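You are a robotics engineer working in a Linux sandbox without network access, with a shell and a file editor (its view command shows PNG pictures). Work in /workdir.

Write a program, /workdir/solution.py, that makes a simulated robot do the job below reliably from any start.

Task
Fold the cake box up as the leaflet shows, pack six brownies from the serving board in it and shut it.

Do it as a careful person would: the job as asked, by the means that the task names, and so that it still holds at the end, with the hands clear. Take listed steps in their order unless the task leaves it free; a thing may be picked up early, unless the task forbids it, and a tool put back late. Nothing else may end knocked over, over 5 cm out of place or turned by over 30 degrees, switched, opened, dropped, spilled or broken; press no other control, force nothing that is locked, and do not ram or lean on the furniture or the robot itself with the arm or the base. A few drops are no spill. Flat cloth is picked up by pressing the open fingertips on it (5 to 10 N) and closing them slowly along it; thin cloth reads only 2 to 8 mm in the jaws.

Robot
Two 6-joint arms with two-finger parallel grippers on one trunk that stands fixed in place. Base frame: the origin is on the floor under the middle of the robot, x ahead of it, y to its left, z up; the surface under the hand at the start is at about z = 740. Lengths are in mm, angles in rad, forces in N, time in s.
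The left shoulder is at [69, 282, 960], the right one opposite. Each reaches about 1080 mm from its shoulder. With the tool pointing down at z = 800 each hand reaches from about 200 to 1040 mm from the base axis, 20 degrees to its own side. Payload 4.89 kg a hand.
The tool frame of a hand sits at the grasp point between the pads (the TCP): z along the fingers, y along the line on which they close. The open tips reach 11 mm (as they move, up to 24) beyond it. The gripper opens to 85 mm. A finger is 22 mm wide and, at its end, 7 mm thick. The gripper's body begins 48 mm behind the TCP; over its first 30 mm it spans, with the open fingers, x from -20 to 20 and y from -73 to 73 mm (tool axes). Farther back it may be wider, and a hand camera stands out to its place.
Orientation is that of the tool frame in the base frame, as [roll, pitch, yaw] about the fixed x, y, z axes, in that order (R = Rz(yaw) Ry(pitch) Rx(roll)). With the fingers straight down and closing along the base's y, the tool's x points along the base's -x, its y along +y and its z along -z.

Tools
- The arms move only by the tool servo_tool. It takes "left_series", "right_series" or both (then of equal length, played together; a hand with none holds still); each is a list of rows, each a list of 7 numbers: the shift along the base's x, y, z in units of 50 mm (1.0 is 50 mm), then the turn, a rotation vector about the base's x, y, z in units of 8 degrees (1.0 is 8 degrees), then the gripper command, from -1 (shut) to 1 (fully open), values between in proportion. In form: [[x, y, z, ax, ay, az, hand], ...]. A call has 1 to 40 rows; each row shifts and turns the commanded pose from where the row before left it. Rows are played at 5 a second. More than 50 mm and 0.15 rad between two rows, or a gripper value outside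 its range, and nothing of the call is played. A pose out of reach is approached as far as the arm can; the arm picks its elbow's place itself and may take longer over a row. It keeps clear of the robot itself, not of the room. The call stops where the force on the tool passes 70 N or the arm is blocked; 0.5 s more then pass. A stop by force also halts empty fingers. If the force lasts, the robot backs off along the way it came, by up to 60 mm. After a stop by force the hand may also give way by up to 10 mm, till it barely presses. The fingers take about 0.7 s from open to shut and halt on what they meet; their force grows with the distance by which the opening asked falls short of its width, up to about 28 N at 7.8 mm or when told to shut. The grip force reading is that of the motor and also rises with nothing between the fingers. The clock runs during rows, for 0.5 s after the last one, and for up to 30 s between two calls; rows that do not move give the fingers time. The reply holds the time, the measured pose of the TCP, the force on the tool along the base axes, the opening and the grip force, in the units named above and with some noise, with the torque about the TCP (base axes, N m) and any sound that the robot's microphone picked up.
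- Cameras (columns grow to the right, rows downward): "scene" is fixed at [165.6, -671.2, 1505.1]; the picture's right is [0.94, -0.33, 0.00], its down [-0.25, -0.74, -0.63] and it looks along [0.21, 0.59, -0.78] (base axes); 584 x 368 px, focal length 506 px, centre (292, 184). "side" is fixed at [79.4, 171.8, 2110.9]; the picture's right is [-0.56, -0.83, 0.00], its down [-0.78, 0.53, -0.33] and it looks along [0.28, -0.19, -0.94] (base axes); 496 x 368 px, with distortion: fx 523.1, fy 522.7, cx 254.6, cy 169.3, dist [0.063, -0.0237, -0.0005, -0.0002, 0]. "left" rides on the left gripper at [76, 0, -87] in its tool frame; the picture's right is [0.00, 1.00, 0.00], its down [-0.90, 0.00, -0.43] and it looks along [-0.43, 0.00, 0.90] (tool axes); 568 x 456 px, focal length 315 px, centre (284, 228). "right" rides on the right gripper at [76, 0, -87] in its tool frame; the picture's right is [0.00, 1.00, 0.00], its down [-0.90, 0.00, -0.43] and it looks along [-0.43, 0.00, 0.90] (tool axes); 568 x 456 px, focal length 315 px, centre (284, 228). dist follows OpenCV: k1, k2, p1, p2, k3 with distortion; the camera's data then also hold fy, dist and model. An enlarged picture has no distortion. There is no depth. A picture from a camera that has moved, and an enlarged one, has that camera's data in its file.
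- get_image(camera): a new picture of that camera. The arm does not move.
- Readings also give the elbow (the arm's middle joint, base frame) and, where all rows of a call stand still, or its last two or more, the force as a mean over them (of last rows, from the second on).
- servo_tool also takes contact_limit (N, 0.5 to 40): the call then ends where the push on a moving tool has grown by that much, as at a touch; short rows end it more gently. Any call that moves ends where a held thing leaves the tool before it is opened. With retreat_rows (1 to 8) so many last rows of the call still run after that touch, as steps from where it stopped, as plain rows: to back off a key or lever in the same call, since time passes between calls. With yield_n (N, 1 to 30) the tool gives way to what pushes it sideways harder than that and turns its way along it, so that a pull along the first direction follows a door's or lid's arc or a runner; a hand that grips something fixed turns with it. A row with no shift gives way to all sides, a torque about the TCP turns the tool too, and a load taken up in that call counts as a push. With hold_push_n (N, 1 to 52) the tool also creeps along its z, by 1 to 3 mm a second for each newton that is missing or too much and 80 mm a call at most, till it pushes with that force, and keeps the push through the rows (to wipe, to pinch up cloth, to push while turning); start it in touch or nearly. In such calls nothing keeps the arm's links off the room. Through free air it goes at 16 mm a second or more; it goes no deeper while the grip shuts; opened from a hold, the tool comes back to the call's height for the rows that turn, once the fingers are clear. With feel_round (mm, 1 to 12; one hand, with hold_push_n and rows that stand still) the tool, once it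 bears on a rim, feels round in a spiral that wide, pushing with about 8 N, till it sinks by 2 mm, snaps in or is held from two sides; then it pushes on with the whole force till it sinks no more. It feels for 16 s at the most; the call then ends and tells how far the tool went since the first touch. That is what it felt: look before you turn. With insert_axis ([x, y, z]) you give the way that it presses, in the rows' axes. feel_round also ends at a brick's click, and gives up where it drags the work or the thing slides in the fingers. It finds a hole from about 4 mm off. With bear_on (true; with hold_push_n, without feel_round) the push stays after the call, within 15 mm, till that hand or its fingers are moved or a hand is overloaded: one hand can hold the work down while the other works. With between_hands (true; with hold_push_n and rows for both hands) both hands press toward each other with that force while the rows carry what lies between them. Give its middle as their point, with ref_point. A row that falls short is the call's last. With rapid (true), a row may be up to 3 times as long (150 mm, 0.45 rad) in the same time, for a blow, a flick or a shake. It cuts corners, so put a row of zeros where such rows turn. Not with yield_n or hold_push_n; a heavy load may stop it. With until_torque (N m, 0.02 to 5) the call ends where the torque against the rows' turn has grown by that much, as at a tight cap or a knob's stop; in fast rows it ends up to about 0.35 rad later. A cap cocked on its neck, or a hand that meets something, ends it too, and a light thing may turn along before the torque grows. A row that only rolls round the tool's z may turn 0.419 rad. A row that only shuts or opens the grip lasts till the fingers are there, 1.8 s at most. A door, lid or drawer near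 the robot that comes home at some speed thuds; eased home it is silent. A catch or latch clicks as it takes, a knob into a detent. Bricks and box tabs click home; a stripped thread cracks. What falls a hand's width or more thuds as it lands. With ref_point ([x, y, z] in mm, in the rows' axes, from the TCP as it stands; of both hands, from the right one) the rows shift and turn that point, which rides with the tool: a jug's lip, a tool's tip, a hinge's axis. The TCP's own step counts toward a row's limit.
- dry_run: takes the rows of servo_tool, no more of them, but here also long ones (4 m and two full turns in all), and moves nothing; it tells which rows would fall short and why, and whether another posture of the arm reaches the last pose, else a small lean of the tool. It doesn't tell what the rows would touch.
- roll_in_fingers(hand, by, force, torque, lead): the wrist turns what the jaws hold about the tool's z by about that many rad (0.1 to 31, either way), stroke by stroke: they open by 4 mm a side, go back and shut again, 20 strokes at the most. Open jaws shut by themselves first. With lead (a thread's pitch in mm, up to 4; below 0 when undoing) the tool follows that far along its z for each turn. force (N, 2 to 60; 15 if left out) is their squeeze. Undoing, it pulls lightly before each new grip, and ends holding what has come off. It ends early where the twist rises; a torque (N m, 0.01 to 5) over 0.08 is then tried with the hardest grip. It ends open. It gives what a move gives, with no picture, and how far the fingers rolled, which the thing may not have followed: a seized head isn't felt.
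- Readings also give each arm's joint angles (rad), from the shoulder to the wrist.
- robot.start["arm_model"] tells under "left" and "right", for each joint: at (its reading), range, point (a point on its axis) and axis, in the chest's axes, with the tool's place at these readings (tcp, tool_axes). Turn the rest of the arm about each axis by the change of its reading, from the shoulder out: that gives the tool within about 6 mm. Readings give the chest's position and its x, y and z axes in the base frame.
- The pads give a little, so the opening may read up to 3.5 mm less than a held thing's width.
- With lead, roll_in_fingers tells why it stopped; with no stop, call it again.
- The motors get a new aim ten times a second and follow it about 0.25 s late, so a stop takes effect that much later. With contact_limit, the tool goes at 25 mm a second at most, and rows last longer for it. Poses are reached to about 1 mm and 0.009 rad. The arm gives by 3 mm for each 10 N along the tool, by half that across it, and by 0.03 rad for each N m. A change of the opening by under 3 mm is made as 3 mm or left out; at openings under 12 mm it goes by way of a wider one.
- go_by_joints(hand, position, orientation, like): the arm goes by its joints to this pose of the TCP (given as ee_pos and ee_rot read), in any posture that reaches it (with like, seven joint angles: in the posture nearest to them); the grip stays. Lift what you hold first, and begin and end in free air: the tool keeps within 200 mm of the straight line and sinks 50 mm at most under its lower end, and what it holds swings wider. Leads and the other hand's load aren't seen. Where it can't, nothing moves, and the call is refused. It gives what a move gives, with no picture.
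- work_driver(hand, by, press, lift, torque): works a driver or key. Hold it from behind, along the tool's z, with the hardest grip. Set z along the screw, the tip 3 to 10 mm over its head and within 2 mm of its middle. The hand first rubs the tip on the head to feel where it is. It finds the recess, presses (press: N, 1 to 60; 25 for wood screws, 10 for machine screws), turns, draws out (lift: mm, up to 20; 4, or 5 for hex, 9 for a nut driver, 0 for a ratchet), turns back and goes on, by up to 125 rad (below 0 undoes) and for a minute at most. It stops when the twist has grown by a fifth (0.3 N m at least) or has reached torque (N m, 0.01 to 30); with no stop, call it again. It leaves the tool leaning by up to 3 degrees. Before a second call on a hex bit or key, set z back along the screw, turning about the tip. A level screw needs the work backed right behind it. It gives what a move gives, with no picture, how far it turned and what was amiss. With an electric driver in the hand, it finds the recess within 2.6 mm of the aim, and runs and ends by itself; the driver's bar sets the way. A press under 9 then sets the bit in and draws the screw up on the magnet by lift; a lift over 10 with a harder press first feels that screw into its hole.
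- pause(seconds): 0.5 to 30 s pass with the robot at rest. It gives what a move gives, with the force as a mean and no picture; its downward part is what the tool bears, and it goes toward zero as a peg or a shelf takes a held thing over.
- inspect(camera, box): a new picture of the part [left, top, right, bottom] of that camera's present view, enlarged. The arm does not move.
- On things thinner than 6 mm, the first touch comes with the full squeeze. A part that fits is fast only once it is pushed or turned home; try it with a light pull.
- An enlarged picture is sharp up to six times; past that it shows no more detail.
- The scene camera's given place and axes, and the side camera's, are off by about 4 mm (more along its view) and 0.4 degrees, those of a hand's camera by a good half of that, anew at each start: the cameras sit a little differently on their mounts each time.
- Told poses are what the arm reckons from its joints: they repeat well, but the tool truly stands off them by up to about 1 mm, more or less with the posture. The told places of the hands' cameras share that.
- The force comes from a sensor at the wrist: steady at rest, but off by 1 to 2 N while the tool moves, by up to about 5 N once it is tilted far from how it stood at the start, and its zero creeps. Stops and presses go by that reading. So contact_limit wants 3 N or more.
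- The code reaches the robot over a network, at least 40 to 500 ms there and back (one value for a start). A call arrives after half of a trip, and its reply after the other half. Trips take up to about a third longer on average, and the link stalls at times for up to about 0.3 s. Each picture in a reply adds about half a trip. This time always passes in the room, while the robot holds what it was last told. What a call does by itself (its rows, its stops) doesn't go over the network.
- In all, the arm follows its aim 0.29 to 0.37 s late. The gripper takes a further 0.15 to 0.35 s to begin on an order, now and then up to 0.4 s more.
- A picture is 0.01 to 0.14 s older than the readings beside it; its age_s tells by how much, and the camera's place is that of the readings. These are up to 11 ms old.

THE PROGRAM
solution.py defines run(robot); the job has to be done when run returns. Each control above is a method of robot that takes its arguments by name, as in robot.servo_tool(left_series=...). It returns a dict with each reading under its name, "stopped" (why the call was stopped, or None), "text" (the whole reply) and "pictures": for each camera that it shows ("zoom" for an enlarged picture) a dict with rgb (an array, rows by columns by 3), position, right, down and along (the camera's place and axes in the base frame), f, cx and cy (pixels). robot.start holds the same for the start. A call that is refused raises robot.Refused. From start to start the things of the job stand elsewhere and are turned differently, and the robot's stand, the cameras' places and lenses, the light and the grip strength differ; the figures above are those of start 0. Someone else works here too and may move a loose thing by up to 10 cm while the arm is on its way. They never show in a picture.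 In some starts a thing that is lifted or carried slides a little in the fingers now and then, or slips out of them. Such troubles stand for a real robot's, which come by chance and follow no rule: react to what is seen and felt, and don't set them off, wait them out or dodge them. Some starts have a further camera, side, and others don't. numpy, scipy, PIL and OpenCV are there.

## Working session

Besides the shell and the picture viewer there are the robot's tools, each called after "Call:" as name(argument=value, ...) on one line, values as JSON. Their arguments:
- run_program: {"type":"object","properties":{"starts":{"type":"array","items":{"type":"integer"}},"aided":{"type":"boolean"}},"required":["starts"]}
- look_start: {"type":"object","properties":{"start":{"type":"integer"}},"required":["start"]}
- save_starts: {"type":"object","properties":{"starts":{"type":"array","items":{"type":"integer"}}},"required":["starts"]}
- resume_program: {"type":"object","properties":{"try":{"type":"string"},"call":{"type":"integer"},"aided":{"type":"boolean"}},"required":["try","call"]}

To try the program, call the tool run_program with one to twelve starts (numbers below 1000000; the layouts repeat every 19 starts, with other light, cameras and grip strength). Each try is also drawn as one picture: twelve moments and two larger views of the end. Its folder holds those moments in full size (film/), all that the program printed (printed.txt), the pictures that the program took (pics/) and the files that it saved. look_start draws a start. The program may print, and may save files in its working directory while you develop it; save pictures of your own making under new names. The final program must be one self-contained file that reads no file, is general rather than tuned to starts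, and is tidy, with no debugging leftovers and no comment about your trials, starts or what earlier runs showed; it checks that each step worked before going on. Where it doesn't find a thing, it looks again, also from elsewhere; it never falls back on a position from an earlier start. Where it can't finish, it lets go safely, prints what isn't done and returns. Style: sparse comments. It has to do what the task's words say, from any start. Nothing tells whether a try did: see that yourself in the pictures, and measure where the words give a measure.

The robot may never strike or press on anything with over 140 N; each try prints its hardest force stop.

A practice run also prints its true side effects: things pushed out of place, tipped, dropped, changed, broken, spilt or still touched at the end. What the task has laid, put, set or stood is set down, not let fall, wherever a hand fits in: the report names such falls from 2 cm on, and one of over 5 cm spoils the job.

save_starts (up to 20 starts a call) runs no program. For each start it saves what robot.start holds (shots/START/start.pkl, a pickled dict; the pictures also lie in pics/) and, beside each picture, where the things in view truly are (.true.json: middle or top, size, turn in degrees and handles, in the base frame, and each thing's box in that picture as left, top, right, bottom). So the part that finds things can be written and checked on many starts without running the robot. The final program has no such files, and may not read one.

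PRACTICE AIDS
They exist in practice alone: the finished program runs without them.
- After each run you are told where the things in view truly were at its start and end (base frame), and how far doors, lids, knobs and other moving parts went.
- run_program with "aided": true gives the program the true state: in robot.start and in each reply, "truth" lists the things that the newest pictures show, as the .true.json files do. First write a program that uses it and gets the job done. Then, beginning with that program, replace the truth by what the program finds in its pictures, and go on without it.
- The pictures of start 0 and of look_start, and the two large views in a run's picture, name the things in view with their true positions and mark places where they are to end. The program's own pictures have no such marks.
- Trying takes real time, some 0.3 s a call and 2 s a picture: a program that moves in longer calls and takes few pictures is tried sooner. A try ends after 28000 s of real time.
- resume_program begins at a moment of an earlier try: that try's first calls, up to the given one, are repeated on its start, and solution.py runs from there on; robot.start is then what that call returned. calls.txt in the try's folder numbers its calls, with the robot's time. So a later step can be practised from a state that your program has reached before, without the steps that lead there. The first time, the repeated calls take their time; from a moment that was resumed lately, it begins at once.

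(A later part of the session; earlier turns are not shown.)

```bash
cd /workdir; cat dev/p1.py
```

```text
"""Fold the cake box as its leaflet shows, pack six brownies in it and shut it.

One hand holds the card down while the other folds. Card springs back, so each crease is
bent well past the angle at which it is to rest. Lengths are in mm, angles in degrees.
"""
import re

import cv2
import numpy as np
from scipy.optimize import least_squares
from scipy.spatial.transform import Rotation

TABLE = 740.0
NEAR, BACK, UP = np.eye(3)

# The blank in its own frame: x across, y toward the lid, z up from the table.
CARD = 3.0
SIDE_HINGE, SIDE_WIDTH = 81.3, 39.7
EAR_HINGE = 83.0
FRONT_HINGE, BACK_HINGE, WALL = -86.5, 86.6, 39.0
WING_HINGE, WING_WIDTH = 77.0, 31.5
LID_LENGTH, FLAP_WIDTH = 163.2, 30.2
FLAP_HINGE = BACK_HINGE + WALL + LID_LENGTH

BROWNIE, BROWNIE_HEIGHT = 38.0, 22.0
BOARD_LENGTH, BOARD_WIDTH, BOARD_HEIGHT = 440.0, 75.0, 8.0

# Half the breadth of a fingertip, measured across the line on which the fingers close.
FINGER = 11.0


class Stuck(Exception):
    """A step did not work out."""


def sin(angle):
    return np.sin(np.radians(angle))


def cos(angle):
    return np.cos(np.radians(angle))


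def polar(radius, angle):
    return radius * np.array([cos(angle), sin(angle)])


def bearing(vector):
    return np.degrees(np.arctan2(vector[1], vector[0]))


def wrap(angle, period=360):
    return (angle + period / 2) % period - period / 2


def unit(vector):
    return np.asarray(vector, float) / np.linalg.norm(vector)


def rotation(vector):
    return Rotation.from_rotvec(vector).as_matrix()


def tip_reach(opening):
    return np.interp(opening, [0, 20, 45, 65, 85], [23.7, 23.5, 21.5, 17.5, 11.0])


def tip_of(pose):
    return pose[0] + pose[1][:, 2] * tip_reach(pose[2])


def raised(pose, height):
    return pose[0] + UP * height, *pose[1:]


class Frame:
    """A frame on the table whose y points along `heading`; `side` = -1 mirrors its x."""

    def __init__(self, x, y, heading, side=1):
        self.origin, self.heading, self.side = np.array([x, y, TABLE]), heading, side
        self.axes = np.array([[side * sin(heading), cos(heading), 0],
                              [-side * cos(heading), sin(heading), 0], [0, 0, 1]])

    def shifted(self, dx, dy, turn=0):
        return Frame(*self.to_base([dx, dy, 0])[:2], self.heading + turn, self.side)

    def to_base(self, points):
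        return np.asarray(points, float) @ self.axes.T + self.origin

    def from_base(self, points):
        return (np.asarray(points, float) - self.origin) @ self.axes

    def pose(self, at, opening=0, lean=0, toward=BACK, camera=NEAR):
        """The hand with the middle of its fingertips at `at`, leaning to the side `toward`."""
        z = self.axes @ (-unit(toward) * sin(lean) - UP * cos(lean))
        y = unit(np.cross(z, self.axes @ camera))
        return self.to_base(at) - z * tip_reach(opening), np.c_[np.cross(y, z), y, z], opening

    def jaws(self, one, other):
        """The hand with the inner corners of its fingertips at two points (y, z)."""
        front, back = sorted((np.array(one, float), np.array(other, float)), key=lambda p: p[0])
        return self.pose([0, *(front + back) / 2], np.linalg.norm(back - front), -bearing(back - front))


# ---------------------------------------------------------------- arms


class Arm:
    """Kinematics and rough shape of one arm."""

    JOINTS = [0, 1, 3, 4, 5, 6]

    def __init__(self, model, chest):
        self.zero, self.limits, self.points, self.axes = (
            np.array(model[key], float)[self.JOINTS] for key in ("at", "range", "point", "axis"))
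        self.points += chest
        self.limits[2, 0] += 0.25  # short of a straight elbow
        self.axes /= np.linalg.norm(self.axes, axis=1, keepdims=True)
        self.tcp = np.add(model["tcp"], chest)
        self.tool = Rotation.from_matrix(np.transpose(model["tool_axes"])).as_matrix()

    def forward(self, joints):
        turned, shift, points, axes = np.eye(3), np.zeros(3), [], []
        for point, axis, turn in zip(self.points, self.axes,
                                     rotation(self.axes * (joints - self.zero)[:, None])):
            points.append(turned @ point + shift)
            axes.append(turned @ axis)
            shift, turned = shift + turned @ (point - turn @ point), turned @ turn
        return turned @ self.tcp + shift, turned @ self.tool, np.array(points), np.array(axes)

    def inverse(self, joints, pose):
        """Joints for the pose, near the given ones, and their margin (rad; below 0: no reach)."""
        for _ in range(30):
            tcp, tool, points, axes = self.forward(joints)
            error = np.r_[pose[0] - tcp, 300 * Rotation.from_matrix(pose[1] @ tool.T).as_rotvec()]
            if np.linalg.norm(error) < 0.5:
                break
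            jacobian = np.r_[np.cross(axes, tcp - points).T, 300 * axes.T]
            step = jacobian.T @ np.linalg.solve(jacobian @ jacobian.T + 25 * np.eye(6), error)
            joints = joints + step * min(1, 0.3 / np.abs(step).max())
        else:
            return joints, -1.0
        wrist_radius = np.linalg.norm((points[4] - points[0])[:2])
        return joints, min(*(joints - self.limits[:, 0]), *(self.limits[:, 1] - joints),
                           abs(np.sin(joints[4])), (wrist_radius - 160) / 150)

    def capsules(self, joints, opening):
        tcp, tool, points, axes = self.forward(joints)
        tip, y, spread = tip_reach(opening), opening / 2, opening / 85
        hand = [((0, 0, -80), (0, 0, -270), 42), ((40, 0, -120), (80, 0, -100), 25),
                ((-43, 0, -92), (-43, 0, -110), 22)]
        for s in (-1, 1):
            hand += [((0, s * (y + 3), tip - 8), (0, s * (y + 5), tip - 42), 12),
                     ((0, s * (y + 5), tip - 45), (0, s * 20, -70), 19),
                     ((0, s * (y + 18), tip - 52), (0, s * (53 + 12 * spread), -62 - 22 * spread), 17)]
        out = axes[1] * np.sign(axes[1] @ (points[1] - points[0]))
        elbow = points[2] + out * ((points[1] - points[2]) @ out)
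        down = axes[4] * np.sign(axes[4] @ (tcp - points[4]))
        links = [(points[4] - 15 * down, points[4] + 100 * down), (points[4], points[3] - 15 * out),
                 (points[3], points[2]), (points[2], elbow + 15 * out), (elbow, points[1])]
        return (np.r_[np.array([part[:2] for part in hand]) @ tool.T + tcp, links],
                np.r_[[part[2] for part in hand], 45, 45, 45, 62, 60])


def clearance(one, other):
    """The smallest gap between two sets of capsules."""
    u, v = np.diff(one[0], axis=1), np.diff(other[0], axis=1).transpose(1, 0, 2)
    w = one[0][:, None, 0] - other[0][None, :, 0]
    uu, vv, uv, uw, vw = ((a * b).sum(-1) for a, b in ((u, u), (v, v), (u, v), (u, w), (v, w)))
    s = np.clip((uv * vw - uw * vv) / np.maximum(uu * vv - uv * uv, 1e-6), 0, 1)
    t = np.clip((uv * s + vw) / vv, 0, 1)
    s = np.clip((uv * t - uw) / uu, 0, 1)
    gap = np.linalg.norm(w + u * s[..., None] - v * t[..., None], axis=-1)
    return (gap - one[1][:, None] - other[1]).min()


class Hand:
    """One hand, moved through poses (TCP, tool axes, opening)."""

    def __init__(self, robot, name, readings):
        self.robot, self.name, self.readings = robot, name, readings
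        self.arm = Arm(readings["arm_model"][name], readings["chest position"])
        self.aim = (*self.measured(), self.read("gripper_width").clip(0, 85))
        self.other, self.clicks, self.camera_error = None, 0, np.zeros(6)

    def read(self, key):
        return np.array(self.readings[f"{self.name}_{key}"], float)

    def measured(self):
        return self.read("ee_pos"), Rotation.from_euler("xyz", self.read("ee_rot")).as_matrix()

    def joints(self):
        return self.read("joint angles")[Arm.JOINTS]

    def tip(self):
        return tip_of((*self.measured(), self.aim[2]))

    def force(self):
        self.readings.update(self.robot.pause(seconds=0.6))
        return self.read("mean force")

    def view(self):
        picture = self.robot.get_image(camera=self.name)["pictures"][self.name]
        return View(picture, self.camera_error)

    def offset(self, shift, opening=None):
        return self.aim[0] + shift, self.aim[1], self.aim[2] if opening is None else opening

    def path(self, poses, step):
        path = [self.aim]
        for tcp, tool, opening in poses:
            tcp0, tool0, opening0 = path[-1]
            turn = Rotation.from_matrix(tool @ tool0.T).as_rotvec()
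            count = int(np.ceil(max(np.linalg.norm(tcp - tcp0) / step, np.linalg.norm(turn) / 0.13, 0.5)))
            path += [(tcp0 + k * (tcp - tcp0), rotation(k * turn) @ tool0, opening0 + k * (opening - opening0))
                     for k in np.arange(1, count + 1) / count]
        return path[1:]

    def postures(self, path):
        joints = self.joints()
        for pose in path:
            joints, margin = self.arm.inverse(joints, pose)
            yield margin, self.arm.capsules(joints, pose[2])

    def ease(self, poses, other=None):
        """How well the arm goes through the poses, with the other hand where it is or at `other`.

        Below 0 it meets a joint's limit or the other arm; at 1 it has room to spare.
        """
        *_, (limit, obstacle) = self.other.postures(self.other.path([other or self.other.aim], 60))
        postures = list(self.postures(self.path(poses, 40)))
        if other:
            postures = postures[len(self.path(poses[:1], 40)) - 1:]
        return min(1, limit / 0.4 if other else 1,
                   *(min(margin / 0.4, clearance(shape, obstacle) / 20) for margin, shape in postures))

    def move(self, *poses, step=40, rest=0, **options):
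        """Go through the poses, `step` mm a row. Tells whether a touch ended the move."""
        if self.ease(poses) < 0:
            raise Stuck(f"the {self.name} arm has no room for a move")
        path = self.path(poses, step)
        path += path[-1:] * rest
        while path:
            rows = [[*(b[0] - a[0]) / 50, *Rotation.from_matrix(b[1] @ a[1].T).as_rotvec(degrees=True) / 8,
                     np.clip(b[2] / 42.5 - 1, -1, 1)] for a, b in zip([self.aim] + path, path[:40])]
            reply = self.robot.servo_tool(**{self.name + "_series": np.array(rows).tolist()}, **options)
            self.readings.update(reply)
            self.clicks += "".join(re.findall(r"heard:.*", reply["text"])).count("click")
            if not reply["stopped"]:
                self.aim, path = path[len(rows) - 1], path[len(rows):]
                continue
            row = re.search(r"row (\d+)", reply["stopped"])
            done = min(int(row[1]), len(rows)) if row else len(rows)
            self.aim = (*self.measured(), path[done - 1][2])
            if "left the tool" in reply["stopped"]:
                path = self.path(path[done:], max(step, 5))
            elif "contact_limit" in options:
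                return True
            else:
                raise Stuck(f"the {self.name} hand was stopped: {reply['stopped']}")
        return False

    def touch(self, pose):
        return self.move(pose, step=1.5, contact_limit=3)

    def press(self, force):
        self.move(self.aim, rest=5, hold_push_n=force, bear_on=True, insert_axis=[0, 0, -1])
        self.aim = (*self.measured(), self.aim[2])

    def let_go(self, shift=(0, 0, 0), step=8):
        """End a press. Its aim lay deeper than the hand, so the aim is taken anew in free air."""
        self.move(self.offset(UP * 30), self.offset(UP * 36 + shift), step=step, rest=3)
        self.aim = (*self.measured(), self.aim[2])

    def travel(self, pose, height=70):
        """Go to a pose with the fingertips at least `height` above the table on the way."""
        self.move(*(raised(end, max(0, TABLE + height - tip_of(end)[2])) for end in (self.aim, pose)), pose, rest=1)


# ---------------------------------------------------------------- vision


class View:
    """A picture and its camera; `error` shifts and turns the camera in its own axes."""

    def __init__(self, picture, error=np.zeros(6)):
        self.picture = picture
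        self.place(error)
        self.rgb = np.asarray(picture["rgb"], np.float32) + 2
        smooth = np.log(cv2.GaussianBlur(self.rgb, (0, 0), 1.0))
        self.hue, self.light = smooth[..., 2] - smooth[..., 0], smooth[..., 1]
        self.green = self.light - (smooth[..., 0] + smooth[..., 2]) / 2
        lit = self.light > np.percentile(self.light, 80) - 0.6
        self.wood_hue = np.percentile(self.hue[lit], 15) + 0.02
        wood = lit & (self.hue < self.wood_hue + 0.08)
        self.wood_light, self.wood_green = np.median(self.light[wood]), np.median(self.green[wood])

    def place(self, error):
        told = np.transpose([self.picture[key] for key in ("right", "down", "along")])
        self.origin = self.picture["position"] + told @ error[:3]
        self.axes = told @ rotation(error[3:])

    def pixels(self, points):
        local = (points - self.origin) @ self.axes
        return (self.picture["f"] * local[..., :2] / np.maximum(local[..., 2:], 1)
                + [self.picture["cx"] - 0.5, self.picture["cy"] - 0.5])

    def points(self, pixels, z):
        """Where the pixels' rays meet the level z."""
        flat = (pixels - np.array([self.picture["cx"] - 0.5, self.picture["cy"] - 0.5])) / self.picture["f"]
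        rays = flat @ self.axes[:, :2].T + self.axes[:, 2]
        return self.origin + rays * ((z - self.origin[2]) / rays[..., 2])[..., None]

    def sample(self, image, points):
        pixels = self.pixels(points).astype(np.float32)
        return cv2.remap(image, pixels[..., 0], pixels[..., 1], cv2.INTER_LINEAR, borderValue=[np.nan] * 4)

    def card_map(self):
        """1 on card, which is paler in hue than the wood, 0 on wood, NaN where it is dark."""
        card = np.clip((self.hue - self.wood_hue) / 0.26, 0, 1)
        return np.where(self.light > self.wood_light - 0.7, card, np.nan).astype(np.float32)

    def brownie_map(self):
        """Where the picture is reddish brown, like a brownie's top."""
        return ((self.light < self.wood_light - 0.15) & (self.hue < self.wood_hue + 0.33)
                & (self.green < self.wood_green - 0.065))


def outline(*corners, z=CARD, sides=(1, -1)):
    """Points and outward normals along a line that has the card on its left, and its mirror image."""
    rows = []
    for a, b in zip(np.array(corners, float), np.array(corners[1:], float)):
        along, length = unit(b - a), np.linalg.norm(b - a)
        for t in np.arange(2 + (length - 4) % 4 / 2, length - 1.9, 4):
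            x, y = a + along * t
            rows += [(s * x, y, z, s * along[1], -along[0], 0) for s in sides]
    return np.array(rows)


def side_outline(s):
    return outline((84.7, -133.5), (109, -133.5), (119.5, -113.5), (119.5, -83), (121, -83), (121, 83),
                   (119.5, 83), (119.5, 108), (109, 128), (84.7, 128), sides=[s])


def wing_outline(s):
    return outline((85, 133.1), (93, 139.6), (101, 149.6), (108.5, 163.6), (108.5, 270), (77, 282), sides=[s])


FRONT = outline((0, -169.5), (28, -169.5), (31, -172.5), (59, -172.5), (62, -169.5), (76.5, -169.5),
                (79.5, -132.3))
FRONT_WALL = outline((83.5, -125.5), (83.5, -96))
SLOTS = np.r_[outline((27, -77.3), (63.5, -77.3)), outline((63.5, -81.7), (27, -81.7))]
BACK_WALL = outline((83, 96), (83, 125.6))
FLAP = outline((72, 288.8), (61, 319), (0, 319))
LID = np.r_[wing_outline(1), wing_outline(-1), FLAP]
BLANK = np.r_[FRONT, side_outline(1), side_outline(-1), LID]
RIM = outline((0, -88), (80.9, -88), (80.9, 80), z=41.5)


def search(views, edges, frame, radius, turns):
    """The frame, within `radius` of the given one, in which level edges match the pictures best."""
    cell, middle = 4.0, edges[:, :3].mean(0)
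    arm = int(np.linalg.norm(edges[:, :3] - middle, axis=1).max() / cell) + 5
    half = int(radius / cell) + arm
    centre = frame.to_base(middle)
    grid = centre + cell * np.dstack([*np.mgrid[-half:half + 1, -half:half + 1], np.zeros((2 * half + 1,) * 2)])
    maps = np.array([view.sample(view.card_map(), grid) for view in views]) - 0.5
    card = (np.nansum(maps, 0) / np.maximum(np.isfinite(maps).sum(0), 1)).astype(np.float32)
    best = (-1, frame)
    for turn in turns:
        axes = frame.shifted(0, 0, turn).axes
        kernel = np.zeros((2 * arm + 1,) * 2, np.float32)
        for out in (-11, -5, 5, 11):
            cells = np.rint((edges[:, :3] + out * edges[:, 3:] - middle) @ axes.T / cell).astype(int) + arm
            np.add.at(kernel, (cells[:, 0], cells[:, 1]), -np.sign(out) / (2 * len(edges)))
        score = cv2.filter2D(card, -1, kernel)[arm:-arm, arm:-arm]
        if score.max() > best[0]:
            found = grid[arm:-arm, arm:-arm][np.unravel_index(score.argmax(), score.shape)] - axes @ middle
            best = (score.max(), Frame(*found[:2], frame.heading + turn, frame.side))
    return best


def find_edges(view, frame, edges, reach):
    """Which edge points show a step from card to wood within `reach`, and at which pixels."""
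    offsets = np.arange(-reach - 2, reach + 2.1, 0.5)
    points, normals = frame.to_base(edges[:, :3]), edges[:, 3:] @ frame.axes.T
    lines = points[:, None] + normals[:, None] * offsets[:, None]
    rgb = np.mean([view.sample(view.rgb, lines + t * np.cross(UP, normals)[:, None])
                   for t in (-1.5, -0.5, 0.5, 1.5)], 0)
    red = rgb[..., 0]
    pale = (rgb[..., 2] * np.exp(-view.wood_hue) - red) / 0.33
    inside = sum(pale[:, k:k - 8] for k in range(4)) / 4
    outside = sum(pale[:, k + 5:pale.shape[1] + k - 3] for k in range(4)) / 4
    level = red[:, 1:-7]
    plausible = ((inside > 0.55 * level) & (inside < 1.6 * level) & (outside < 0.5 * level)
                 & (red[:, 7:-1] > 0.25 * level) & (level > 0.55 * np.exp(view.wood_light)))
    step = np.nan_to_num(inside - outside)
    peak = np.where(plausible, step, 0).argmax(1).clip(1, step.shape[1] - 2)
    rows = np.arange(len(edges))
    before, top, after = (step[rows, peak + k] for k in (-1, 0, 1))
    found = plausible[rows, peak] & (top > 0.45 * level[rows, peak]) & (top >= np.maximum(before, after))
    at = offsets[peak + 4] + 0.25 * (after - before) / np.maximum(2 * top - before - after, 1e-3)
    return found, view.pixels(points + normals * at[:, None])[found]


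def fit(views, frame, edges, calibrate=False):
    """Refine a frame on the edges in the views of one camera, with that camera's error if asked.

    Returns the frame, the error and which edge points were seen in their place.
    """
    error = np.zeros(6 if calibrate else 0)
    spread = np.array([100, 100, 100, 3, 3, 8, 0.005, 0.005, 0.005])[:3 + len(error)]

    def misfit(values, matches, slack):
        moved, gaps = frame.shifted(*values[:3]), []
        for view, (found, pixels) in zip(views, matches):
            if calibrate:
                view.place(values[3:])
            seen = moved.from_base(view.points(pixels, TABLE + edges[found, 2]))
            gaps.extend(((seen - edges[found, :3]) * edges[found, 3:]).sum(1))
        return np.r_[slack * np.arctan(np.divide(gaps, slack)), 2 * values / spread]

    for reach in (14, 10, 6, 3):
        matches = [find_edges(view, frame, edges, reach) for view in views]
        values = least_squares(misfit, np.r_[0, 0, 0, error], args=(matches, reach / 2), x_scale="jac").x
        misfit(values, matches, 1)
        frame, error = frame.shifted(*values[:3]), values[3:]
    return frame, error, np.any([find_edges(view, frame, edges, 2)[0] for view in views], 0)


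def firmness(edges, seen):
    """How many of the seen edge points' worth fix a frame in its worst direction."""
    points, normals = edges[seen, :3] - edges[:, :3].mean(0), edges[seen, 3:]
    rows = np.c_[normals[:, :2], np.cross(points, normals)[:, 2] / 60]
    return np.linalg.eigvalsh(rows.T @ rows)[0]


def brownie_corners(x, y, z, heading):
    """The centres of a brownie's rounded corners."""
    half = BROWNIE / 2 - 3
    return Frame(x, y, heading).to_base([(a, b, z + c) for a in (-half, half) for b in (-half, half)
                                         for c in (3, BROWNIE_HEIGHT - 3)])


def find_brownies(view, floor):
    """Frames of the brownies in a view, fitted to their outlines; `floor` gives the level under a point."""
    tops = view.brownie_map()
    mask = (tops | (view.light < view.wood_light - 1.45)).astype(np.uint8)
    for operation in (cv2.MORPH_CLOSE, cv2.MORPH_OPEN):
        mask = cv2.morphologyEx(mask, operation, np.ones((3, 3)))
    count, labels = cv2.connectedComponents(mask)
    directions, found = polar(1, np.arange(0, 360, 10)), []
    for label in np.flatnonzero(np.bincount(labels[tops], minlength=count)[1:] > 30) + 1:
        pixels = np.argwhere(labels == label)[:, ::-1].astype(float)
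        middle = view.points(pixels.mean(0), TABLE + 15)
        scale = (middle - view.origin) @ view.axes[:, 2] / view.picture["f"]
        if not (scale > 0 and 0.5 < len(pixels) * (scale / BROWNIE) ** 2 < 3):
            continue
        z, extent = floor(middle), (pixels @ directions).max(0)

        def misfit(values):
            corners = view.pixels(brownie_corners(*values[:2], z, values[2]))
            return (extent - (corners @ directions).max(0)) * scale - values[3]

        best = min((least_squares(misfit, [*middle[:2], turn, 0], loss="soft_l1") for turn in (0, 30, 60)),
                   key=lambda result: result.cost)
        if best.fun.std() < 0.8 + scale / 2 and abs(best.x[3] - 2) < 1.5 + scale:
            found.append(Frame(*best.x[:3]))
    return found
```

```bash
cd /workdir; cat dev/p2.py
```

```text
# ---------------------------------------------------------------- the job


class Job:
    """`front` is the hand at the box's front end, `rear` the one at its lid."""

    SPOTS = [(x, y) for y in (-29, 31) for x in (45, 0, -45)]

    def __init__(self, robot):
        self.robot, readings = robot, dict(robot.start)
        self.hands = [Hand(robot, name, readings) for name in ("left", "right")]
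        self.hands[0].other, self.hands[1].other = self.hands[::-1]
        self.front = self.rear = self.box = self.board = None
        self.headroom = 70

    # Looking

    def scene(self):
        return View(self.robot.get_image(camera="scene")["pictures"]["scene"])

    def rest_pose(self, hand):
        """High up and near the hand's shoulder, swung out from the box."""
        shoulder = hand.arm.points[0]
        heading = bearing(self.box.origin - shoulder) + 35 * np.sign(shoulder[1])
        return self.box.pose([*self.box.from_base(shoulder + [*polar(400, heading), 0])[:2], 300])

    def step_aside(self, hand):
        hand.travel(self.rest_pose(hand), self.headroom)

    def look(self, hand, y, x=-5, height=210, turn=0):
        """A view of a place from above, or aslant where the arm is too short for that."""
        toward = unit([*self.box.from_base(hand.arm.points[0])[:2] - (x, y), 0])
        poses = [self.box.pose([x, y, height] + toward * height * sin(lean), 0, lean, toward, [*polar(1, turn), 0])
                 for lean in (0, 8, 16, 24, 32)]
        hand.travel(max(poses, key=lambda pose: hand.ease([pose])), self.headroom)
        return hand.view()

    def locate(self, hand, edges, y):
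        """Find the box anew by some of its edges. Returns the view in which it was found."""
        for x, height in ((-5, 210), (-45, 280), (35, 280)):
            view = self.look(hand, y, x, height)
            frame, _, seen = fit([view], self.box, edges)
            if firmness(edges, seen) < 8:
                frame = search([view, self.scene()], edges, self.box, 130, range(-45, 46, 3))[1]
                frame, _, seen = fit([view], frame, edges)
            if firmness(edges, seen) >= 8:
                self.box = frame
                return view
        raise Stuck("the box is not to be seen")

    def lies_flat(self, view, edges):
        return find_edges(view, self.box, edges, 2)[0].mean() > 0.4

    def survey(self):
        views = [View(self.robot.start["pictures"][camera]) for camera in ("scene", "left", "right")]
        for turn in (0, 40, -40):
            if turn:
                for hand in self.hands:
                    hand.move((hand.aim[0] + UP * 50, rotation(UP * np.radians(turn)) @ hand.aim[1], 0))
                views = [self.scene()] + [hand.view() for hand in self.hands]
            score, blank = search(views, BLANK, Frame(600, 0, 0), 420, range(0, 360, 3))
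            brownies = [found.origin for view in views for found in find_brownies(view, lambda _: BOARD_HEIGHT)]
            if score > 0.3 and brownies:
                break
        else:
            raise Stuck("the blank and the brownies are not to be seen")
        side = -np.sign(blank.from_base(np.median(brownies, 0))[0])
        self.box = Frame(*blank.origin[:2], blank.heading, side)
        self.front, self.rear = self.hands if side > 0 else self.hands[::-1]

        views = []
        for hand in self.hands:
            hand.travel(self.rest_pose(hand), 300)
        for hand, y in ((self.rear, 110), (self.front, 30)):
            self.step_aside(hand.other)
            views += self.calibrate(hand, y)
        self.find_board(views)

    def calibrate(self, hand, y):
        """Find how the hand's camera really sits, from views of the blank with the wrist turned."""
        for _ in range(3):
            views = [self.locate(hand, BLANK, y)]
            views += [self.look(hand, y, turn=turn) for turn in (45, -45)]
            frame, error, _ = fit(views, self.box, BLANK, calibrate=True)
            if all(firmness(BLANK, find_edges(view, frame, BLANK, 2)[0]) >= 8 for view in views):
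                self.box, hand.camera_error = frame, error
                return views
        raise Stuck("the views of the blank do not agree")

    def find_board(self, views):
        """The frame of the row of brownies."""
        places = []
        for extra in (None, (-90, -60), (-90, 80), (-20, 0)):
            if extra:
                views = [self.look(self.front, extra[1], extra[0], 280)]
            for view in views:
                for found in find_brownies(view, lambda _: BOARD_HEIGHT):
                    if all(np.linalg.norm(found.origin - place) > 30 for place in places):
                        places.append(found.origin)
            lines = [Frame(*a[:2], bearing(b - a)) for a in places for b in places if a is not b]
            row = max(([p for p in places if abs(line.from_base(p)[0]) < 15] for line in lines), key=len, default=[])
            if len(row) >= 6:
                break
        if len(row) < 4:
            raise Stuck("the serving board is not to be seen")
        middle = np.mean(row, 0)
        heading = bearing(np.linalg.svd(row - middle)[2][0])
        self.board = Frame(*middle[:2], self.box.heading + wrap(heading - self.box.heading, 180), self.box.side)

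    # Holding and bending

    def holding(self, x, y, toward, lean=33, level=CARD):
        """The closed fingers on the card, leaning out of the other hand's way."""
        return self.box.pose([x, y, level], 0, lean, toward, np.cross(toward, UP) * np.sign(toward[1]))

    def hold(self, hand, pose, force):
        hand.travel(raised(pose, 55))
        if hand.move(raised(pose, 9), step=5, contact_limit=5) or not hand.touch(raised(pose, -6)):
            hand.let_go()
            return False
        hand.press(force)
        return True

    def hold_and_locate(self, hand, edges, x, y, toward, force):
        """Pin the box down, then have the other hand see where it lies."""
        for _ in range(3):
            self.step_aside(hand.other)
            before, held = self.box, self.hold(hand, self.holding(x, y, toward), force)
            self.locate(hand.other, edges, -70 if hand is self.rear else 130)
            if held and np.linalg.norm(self.box.to_base([x, y, 0]) - before.to_base([x, y, 0])) < 12:
                return
            hand.let_go()
        raise Stuck("the box could not be held down")

    def beside(self, hinge, out, camera=NEAR, level=0):
        """Poses by (r, z) that put the narrow side of the closed fingers at r out from a hinge."""
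        return lambda r, z: self.box.pose(hinge + out * (r + FINGER) + UP * (z + level), camera=camera)

    def camera_side(self, hand, *places):
        """The side, front or back, on which the camera suits the arm better when the hand is turned across."""
        return max((BACK, -BACK), key=lambda camera: hand.ease([self.box.pose(p, camera=camera) for p in places]))

    def fold_panel(self, hand, hinge, out, width, tail, times=1, camera=NEAR):
        """Raise a flat panel by friction on its edge, then bend it on through the points of `tail`."""
        at = self.beside(hinge, out, camera)
        hand.travel(at(width + 6, 5))
        idle = hand.force()
        on_table = hand.touch(at(width + 6, -5))
        if on_table:
            at = self.beside(hinge, out, camera, hand.tip()[2] - TABLE)
        low = 0.3 if on_table else -5
        # The first stroke slips off, but leaves the edge high enough for the second.
        hand.move(at(width + 6, low), at(width, low), at(width - 10, low - 0.3),
                  *(at(width * cos(a) - 11, width * sin(a)) for a in (6, 12, 18, 24)),
                  at(width + 6, 0.45 * width), at(width + 6, 0.6), step=3.5)
        hand.move(at(width + 1, 0.5), at(width - 7, 0), *self.arc(at, width, range(12, 61, 6)),
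                  at(0, 0.68 * width), step=3)
        risen = (hand.force() - idle) @ self.box.axes @ out > 2
        for _ in range(times if risen else 0):
            hand.move(*(at(*point) for point in tail), step=4, rest=2)
            hand.move(*(at(*point) for point in tail[::-1]), at(14, 0.7 * width), step=8)
        hand.move(at(25, 0.75 * width), at(25, 70), step=10)
        return risen

    @staticmethod
    def arc(at, width, angles):
        return [at(width * cos(a) - 7 * min(1, (90 - a) / 50), width * (sin(a) - 0.1) - 1.5) for a in angles]

    # The steps

    def fold_side(self, s):
        edges = np.r_[FRONT, SLOTS, LID, BACK_WALL, side_outline(-1)]

        def roles(end):
            """The working hand, the middle of the hinge for it, and the place and lean of the other hand."""
            return (self.rear if end > 0 else self.front, NEAR * SIDE_HINGE * s + BACK * 15 * end,
                    (-42 * s, -30 * end, -BACK * 0.9 * end - NEAR * 0.3 * s))

        def ease(hand, hinge, hold):
            at = self.beside(hinge, NEAR * s)
            return hand.ease([at(SIDE_WIDTH + 6, 70), at(SIDE_WIDTH + 6, 0), at(-28, 10)], self.holding(*hold))

        hand, hinge, hold = max(map(roles, (-1, 1)), key=lambda plan: ease(*plan))
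        self.hold_and_locate(hand.other, edges, *hold, 50)
        for _ in range(3):
            risen = self.fold_panel(hand, hinge, NEAR * s, SIDE_WIDTH,
                                    [(-10, 27), (-21, 26), (-27, 19), (-28, 10)], 4)
            view = self.locate(hand, edges, -70 if hand is self.front else 130)
            if risen and not self.lies_flat(view, side_outline(s)):
                hand.other.let_go()
                return
        raise Stuck("a side did not come up")

    def work_place(self):
        """A place beside the board, with room for a finger between, where both arms work at ease."""
        front, rear = self.front, self.rear

        def ease(box):
            corners = [box.pose([x, -105, z]) for x, z in ((135, 70), (135, 10), (-135, 10))]
            return min(0.55, front.ease([*corners, box.pose([0, -105, 48], 84, -50)], self.rest_pose(rear)),
                       rear.ease([box.pose([-135, 105, 70]), box.pose([0, 335, 0]),
                                  *(box.pose([0, 312, z], 0, 35) for z in (40, 150))], self.rest_pose(front)))

        reach = (-10, -190) if self.box.side > 0 else (0, -50)
        return max((self.board.shifted(BOARD_WIDTH / 2 + 36 + SIDE_HINGE + SIDE_WIDTH, y)
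                    for y in np.linspace(*reach, 10)), key=ease)

    def slide_blank(self):
        """Take the blank by its raised side and draw it to the work place."""
        goal, grip = self.work_place(), [SIDE_HINGE, 0, 16]
        edges = np.r_[FRONT, SLOTS, LID, side_outline(-1)]
        hand, camera = max(((hand, camera) for hand in self.hands for camera in (-BACK, BACK)), key=lambda plan: plan[0].ease(
            [frame.pose(grip, camera=plan[1]) for frame in (self.box, goal)], self.rest_pose(plan[0].other)))
        self.step_aside(hand.other)
        for _ in range(4):
            self.locate(hand, edges, 30)
            turn, shift = wrap(goal.heading - self.box.heading), goal.origin - self.box.origin
            if abs(turn) < 2 and np.linalg.norm(shift) < 6:
                return
            frames = [self.box]
            for k in np.linspace(0, 1, 9):
                frame = Frame(*(self.box.origin + k * shift)[:2], self.box.heading + k * turn, goal.side)
                gap = self.board.from_base(frame.to_base(BLANK[:, :3]))[:, 0].min() - BOARD_WIDTH / 2
                origin = frame.origin + self.board.axes[:, 0] * max(0, 15 - gap)
                frames.append(Frame(*origin[:2], frame.heading, goal.side))
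            hand.travel(self.box.pose([SIDE_HINGE + 3, 0, 60], 40, camera=camera))
            if not hand.move(self.box.pose(np.add(grip, NEAR * 3), 40, camera=camera), step=5, contact_limit=5):
                hand.move(self.box.pose(grip, camera=camera), step=1, rest=4)
                hand.move(*(frame.pose(grip, camera=camera) for frame in frames), step=8, rest=2)
                hand.move(hand.offset(0, 24), rest=3)
                self.box = goal
            hand.move(hand.offset(UP * 50), step=15)
        raise Stuck("the blank could not be drawn clear of the board")

    def fold_sides(self):
        self.fold_side(1)
        self.slide_blank()
        self.fold_side(-1)

    def fold_ear(self, hand, s, end):
        """Sweep a finger round the ear's hinge, from outside the wall to well inside it."""
        way = [(135, 92), (125, 104)]
        for a in (*range(-10, 160, 20), 160):
            along, across = np.array([-sin(a), cos(a)]), np.array([cos(a), sin(a)])
            way.append(EAR_HINGE + 28 * along + (1.5 + np.abs(across) @ [FINGER, 8]) * across)
        back = [point for point in way[::-1] if point[1] < EAR_HINGE + 16][:5]

        def at(point, z=12):
            return self.box.pose([s * point[0], end * point[1], z])

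        hand.travel(at(way[0]))
        hand.move(*map(at, way), step=6)
        hand.move(*map(at, back), at(back[-1], 70), step=10)

    def fold_ears(self):
        self.hold_and_locate(self.front, np.r_[LID, BACK_WALL], 0, -45, -BACK, 25)
        for s in (-1, 1):
            self.fold_ear(self.rear, s, 1)
        self.front.let_go()
        self.hold_and_locate(self.rear, np.r_[FRONT, SLOTS], 0, 50, BACK, 40)
        for s in (1, -1):
            self.fold_ear(self.front, s, -1)
            at = self.beside(NEAR * SIDE_HINGE * s - BACK * 50, NEAR * s)
            self.front.travel(at(24, 27))
            self.front.move(at(-2, 27), at(15, 27), at(15, 70), step=6)

    def at_front(self, u, z, lean=0, opening=0):
        """The fingertips at u out from the front wall's hinge."""
        return self.box.pose([0, FRONT_HINGE - u, z], opening, lean)

    def crease_front(self):
        """Lift the inner wall by its edge, take hold of it, and work the front's three creases with it."""
        hand, pinch = self.front, self.at_front
        self.locate(hand, np.r_[FRONT, FRONT_WALL, SLOTS], -70)
        camera = self.camera_side(hand, [0, -190, 0], [0, -110, 20])
        for _ in range(3):
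            at = self.beside(BACK * FRONT_HINGE, -BACK, camera)
            hand.travel(at(90, 5))
            if hand.touch(at(90, -5)):
                at = self.beside(BACK * FRONT_HINGE, -BACK, camera, hand.tip()[2] - TABLE)
            hand.move(at(90, 0.3), at(76, 0), *(at(*polar(76 - 0.15 * a, a)) for a in range(5, 41, 5)),
                      at(92, 48), at(90, 1), step=4)
            hand.move(at(78, 3), at(70, 13), at(58, 22), at(40, 28), at(26, 27), step=4, rest=1)
            hand.move(at(40, 28), at(80, 22), at(90, 70), step=8)
            hand.move(pinch(50, 70, 0, 64), pinch(50, 11, 0, 64), rest=2)
            hand.move(pinch(41, 11), step=1.5, rest=4)
            if hand.read("gripper_width") > 1.5:
                break
            hand.move(pinch(41, 70))
        else:
            raise Stuck("the front wall did not come up")
        hand.move(pinch(50, 0, 15), pinch(50, -3, 28), step=2, rest=2)
        hand.move(*(pinch(*polar(WALL, a) + (1, 11), 28) for a in range(10, 71, 15)), step=4, rest=3)
        hand.move(pinch(30, 38, 15), step=4)
        hand.move(pinch(30, 38, 15, 50), rest=3)
        hand.move(pinch(25, 100, 0, 64), step=15)

    def roll_front(self):
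        """One finger raises the front wall, the other rolls the inner wall over the ears till its tabs click in."""
        hand = self.front

        def jaws(inner, outer):
            return self.box.jaws(*((FRONT_HINGE - u, z) for u, z in (inner, outer)))

        def wide(outer, slant=130):
            return jaws(outer + polar(84, slant), outer)

        def rocked(lean, opening):
            outer = (0, 41) + polar(22, lean - 90)
            return jaws(outer - polar(opening, lean), outer)

        self.crease_front()
        hand.clicks, leans = 0, (4, -2)
        for _ in range(4):
            hand.move(wide((85, 60), 145), rest=3)
            hand.move(wide((45, 12)), wide((22, 18)), wide((-2, 27)), step=5)
            for inner, outer in (((-30, 64), 27), ((-32, 47), 24), ((-31, 37), 21), ((-28, 27), 19)):
                hand.move(jaws(inner, (-1.5, outer)), step=3, rest=3)
            for lean, opening in zip(np.linspace(*leans, 4), (23, 17, 11, 0)):
                hand.move(rocked(lean, opening), step=1, rest=3)
            jammed = hand.read("gripper_width") > 15
            hand.move(rocked(leans[1], 20), self.at_front(-3.5, 19, 0, 30), step=1, rest=3)
            hand.move(self.at_front(-3.5, 70, 0, 30), step=15)
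            hand.move(self.at_front(-5, 70), rest=4)
            hand.move(self.at_front(-5, 30), step=3, contact_limit=15)
            hand.move(self.at_front(-5, 90), step=15)
            if hand.clicks >= 2:
                self.rear.let_go()
                return
            # Rocking forward lifts the tabs over the floor, rocking back drags them down to their slots.
            leans = (16, -8) if jammed else (0, 24)
        raise Stuck("the tabs did not click into their slots")

    def fold_back_wall(self):
        """Hold the back wall down and tip the tray up against it."""
        hand = self.front
        self.step_aside(hand)
        self.locate(self.rear, np.r_[LID, BACK_WALL], 180)
        if not self.hold(self.rear, self.holding(0, 110, BACK), 30):
            raise Stuck("the back wall could not be held down")

        def place(angle, gap=-4):
            y, z = (BACK_HINGE, 1.5) + polar(174.6 + gap, 180 - angle) + polar(24, 90 - angle)
            return [0, y - FINGER, z]

        camera = self.camera_side(hand, *map(place, (0, 45, 90)))

        def at(*where):
            return self.box.pose(place(*where), camera=camera)

        hand.travel(at(0, 12))
        idle = hand.force()
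        hand.move(*map(at, range(0, 91, 5)), step=8)
        bent = np.linalg.norm(hand.force() - idle) > 2
        hand.move(*map(at, range(80, 39, -10)), at(40, 25), step=8)
        hand.move(self.box.pose([0, -60, 220], camera=camera))
        self.rear.let_go(step=2)
        self.rear.move(self.rear.offset(UP * 10), step=2)
        self.rear.move(self.rear.offset(self.box.axes @ [0, 60, 120]), step=15)
        self.headroom = 170
        if not bent:
            raise Stuck("the back wall was not folded")

    def fold_lid(self):
        """Press the lid back on the table, which tips the tray up, and fold its wings and flap."""
        front, rear = self.front, self.rear

        def on_lid(angle):
            return self.box.pose([0, *(BACK_HINGE, 7) + polar(78, angle)], 0, 33, -BACK)

        self.step_aside(rear)
        front.move(self.box.pose([0, 100, 160], 0, 33, -BACK), on_lid(50))
        front.move(*map(on_lid, (35, 25, 15, 5)), step=5)
        if not front.touch(front.offset(UP * -17)):
            raise Stuck("the lid could not be held down")
        front.press(50)
        wing = [(-8, 21), (-17, 20), (-23, 15), (-26, 9), (-28, -1)]
        panels = [(wing_outline(s), NEAR * WING_HINGE * s + BACK * 220, NEAR * s, WING_WIDTH, wing) for s in (-1, 1)]
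        panels.append((FLAP, BACK * FLAP_HINGE, BACK, FLAP_WIDTH, [(-1, 20)]))
        self.locate(rear, LID, 290)
        for edges, hinge, out, width, tail in panels:
            camera = self.camera_side(rear, hinge + out * 50, hinge) if edges is FLAP else NEAR
            if not any(self.fold_panel(rear, hinge, out, width, tail, 1, camera) for _ in range(3)):
                raise Stuck("a wing or the flap did not come up")
        self.step_aside(rear)
        front.let_go(step=4)
        front.move(*map(on_lid, (25, 35, 45)), self.box.pose([0, 60, 160], 0, 33, -BACK), step=6)

    def floor(self, point):
        """The level of what lies under a point."""
        if (np.abs(self.box.from_base(point)[:2]) < SIDE_HINGE).all():
            return CARD
        on_board = (np.abs(self.board.from_base(point)[:2]) < (BOARD_WIDTH / 2, BOARD_LENGTH / 2)).all()
        return BOARD_HEIGHT if on_board else 0

    def pack_one(self, brownie, spot):
        def at(place, z, opening, lean):
            """The hand square to a brownie's place, with the fingers closing about along the box."""
            heading = self.box.heading + wrap(place.heading - self.box.heading, 90)
            return Frame(*place.origin[:2], heading, self.box.side).pose(
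                [-5 * sin(lean), 0, z + FINGER * sin(lean)], opening, lean, NEAR)

        def ease(hand, lean):
            poses = [at(brownie, 90, 52, lean), at(brownie, 10, 52, lean), at(goal, 70, 46, lean)]
            return hand.ease(poses, self.rest_pose(hand.other)) - lean / 100

        goal = self.box.shifted(*spot)
        hand, lean = max(((hand, lean) for hand in (self.front, self.rear) for lean in (0, 16)), key=lambda plan: ease(*plan))
        self.step_aside(hand.other)
        over = at(brownie, 90, 52, lean)
        inward = unit((hand.arm.points[0] - over[0]) * (1, 1, 0))
        hand.travel((over[0] + inward * 80 + UP * 80, *over[1:]), self.headroom)
        hand.move(over, rest=2)
        seen = [b for b in find_brownies(hand.view(), self.floor) if np.linalg.norm(b.origin - brownie.origin) < 30]
        if not seen:
            return hand
        brownie, level = seen[0], self.floor(seen[0].origin)
        hand.move(at(brownie, level + 35, 52, lean))
        if hand.move(at(brownie, level + 5, 52, lean), step=5, contact_limit=4):
            hand.move(hand.offset(UP * 40))
            return hand
        hand.move(at(brownie, level + 5, 34.5, lean), rest=5)
        x, y, _ = self.box.from_base(brownie.origin)
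        way = [brownie] + ([self.box.shifted(np.sign(x) * 140, spot[1])] if y > 60 else []) + [goal]
        hand.move(*(at(place, 53, 34.5, lean) for place in way), step=20)
        hand.move(at(goal, CARD + 5.3, 34.5, lean), step=5, rest=2)
        hand.move(hand.offset(0, 46), rest=3)
        hand.move(hand.offset(UP * 60), step=20)
        return hand

    def loose_brownies(self, view):
        """The brownies in a view that are neither on a spot in the box nor among other people's things."""
        def loose(place):
            x, y, _ = self.board.from_base(place)
            gaps = np.linalg.norm(self.box.from_base(place)[:2] - np.array(self.SPOTS), axis=1)
            return abs(y) < BOARD_LENGTH / 2 + 110 and x > -130 and gaps.min() > 9

        return [brownie for brownie in find_brownies(view, self.floor) if loose(brownie.origin)]

    def seek_brownies(self):
        middle = self.box.from_base(self.board.origin)[1]
        for x, y in ((-135, middle), (-135, middle - 150), (-135, middle + 150), (30, -150), (130, 50), (30, 200)):
            hand = max((self.front, self.rear),
                       key=lambda hand: hand.ease([self.box.pose([x, y, 170])], self.rest_pose(hand.other)))
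            self.step_aside(hand.other)
            found = self.loose_brownies(self.look(hand, y, x))
            if found:
                return found
        raise Stuck("no more brownies are to be seen")

    def pack(self):
        hand, waiting = self.front, []
        for _ in range(14):
            view = self.locate(hand, RIM, 0)
            free = [spot for spot in self.SPOTS if not self.filled(view, spot)]
            if not free:
                return
            strays = [brownie for brownie in self.loose_brownies(view) if self.floor(brownie.origin) == CARD]
            waiting = waiting or strays or self.seek_brownies()
            waiting.sort(key=lambda brownie: self.box.from_base(brownie.origin)[1])
            hand = self.pack_one(strays[0] if strays else waiting.pop(0), free[0])
        raise Stuck("not all brownies could be packed")

    def filled(self, view, spot):
        top = np.dstack([*np.mgrid[-12:13:3, -12:13:3], np.full((9, 9), CARD + BROWNIE_HEIGHT)]) + [*spot, 0]
        return view.sample(view.brownie_map().astype(np.float32), self.box.to_base(top)).mean() > 0.5

    def shut(self):
        front, rear = self.front, self.rear
        back_hinge, lid_hinge = np.array([BACK_HINGE, 1.5]), np.array([BACK_HINGE, 1.5 + WALL])

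        def on_lid(angle, along, off):
            return lid_hinge + polar(along, angle) + polar(off, angle - 90)

        def finger(tip, opening=0, lean=35):
            """One fingertip's inner corner at `tip`, the other on the side to which the hand leans."""
            return self.box.pose([0, *tip + np.sign(lean) * polar(opening / 2, -lean)], opening, lean)

        def on_corner(gap, flap, squeeze=0, off=0):
            """One finger on the lid, which stands `gap` open, the other on the flap, bent by `flap`."""
            hinge = on_lid(180 - gap, LID_LENGTH, off)
            return self.box.jaws(on_lid(180 - gap, LID_LENGTH - 30, off + 1.5),
                                 hinge + polar(18, 180 - gap + flap) + polar(1.5 - squeeze, 90 - gap + flap))

        self.step_aside(rear)
        if not self.hold(front, self.holding(0, -77, -BACK, 42, 46), 25):
            raise Stuck("the box could not be held by its front wall")
        rear.move(finger((312, 150)), finger((312, 40)))
        rear.move(*(finger(back_hinge + polar(185, a) + (8 * a / 90, 0)) for a in range(10, 91, 4)), step=12)
        rear.move(*(finger(on_lid(a, 190 - a / 2, 8)) for a in range(94, 123, 4)), step=8)
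        rear.move(*(finger(on_lid(a, along, off), opening) for a, along, off, opening in (
            (128, 120, 7, 20), (134, 105, 6, 45), (140, 88, 4, 70), (146, 72, 3, 82), (149, 60, 2, 82))), step=5)
        front.move(*(front.offset(self.box.axes @ shift) for shift in ((0, 0, 30), (0, -30, 38), (0, -60, 86))), step=8)
        front.move(front.aim, rest=2)
        front.aim = (*front.measured(), 0)
        # The rear hand's second finger now stands behind the back wall and keeps the box in place.
        rear.move(self.box.jaws(on_lid(156, 60, 1.5), (95, 25)), self.box.jaws(on_lid(158, 60, 1.5), (87, 25)), step=3)
        front.move(on_corner(22, 35, 0, 50), on_corner(22, 35, 0, 10), rest=2)
        front.move(on_corner(21, 35), on_corner(20, 50), step=3)
        for pose in ((19, 75, 2), (18, 103, 5), (13, 103, 5), (9, 103, 5)):
            front.move(on_corner(*pose), step=2, rest=2)
        front.move(finger(on_lid(171, 133, 1.5), 60, -5), step=3, rest=2)
        front.move(finger(on_lid(180, 133, -0.5), 60, -5), step=2, rest=2)
        front.move(front.offset(UP * 42), step=4)
        rear.move(self.box.jaws(on_lid(158, 60, 1.5), (100, 25)), step=6)
        rear.move(rear.offset(UP * 80), step=6)
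        self.step_aside(rear)
        self.step_aside(front)

    def steps(self):
        return [("finding the things", self.survey), ("the sides", self.fold_sides), ("the ears", self.fold_ears),
                ("the front wall", self.roll_front), ("the back wall", self.fold_back_wall),
                ("the lid's wings and flap", self.fold_lid), ("packing", self.pack), ("shutting", self.shut)]
```

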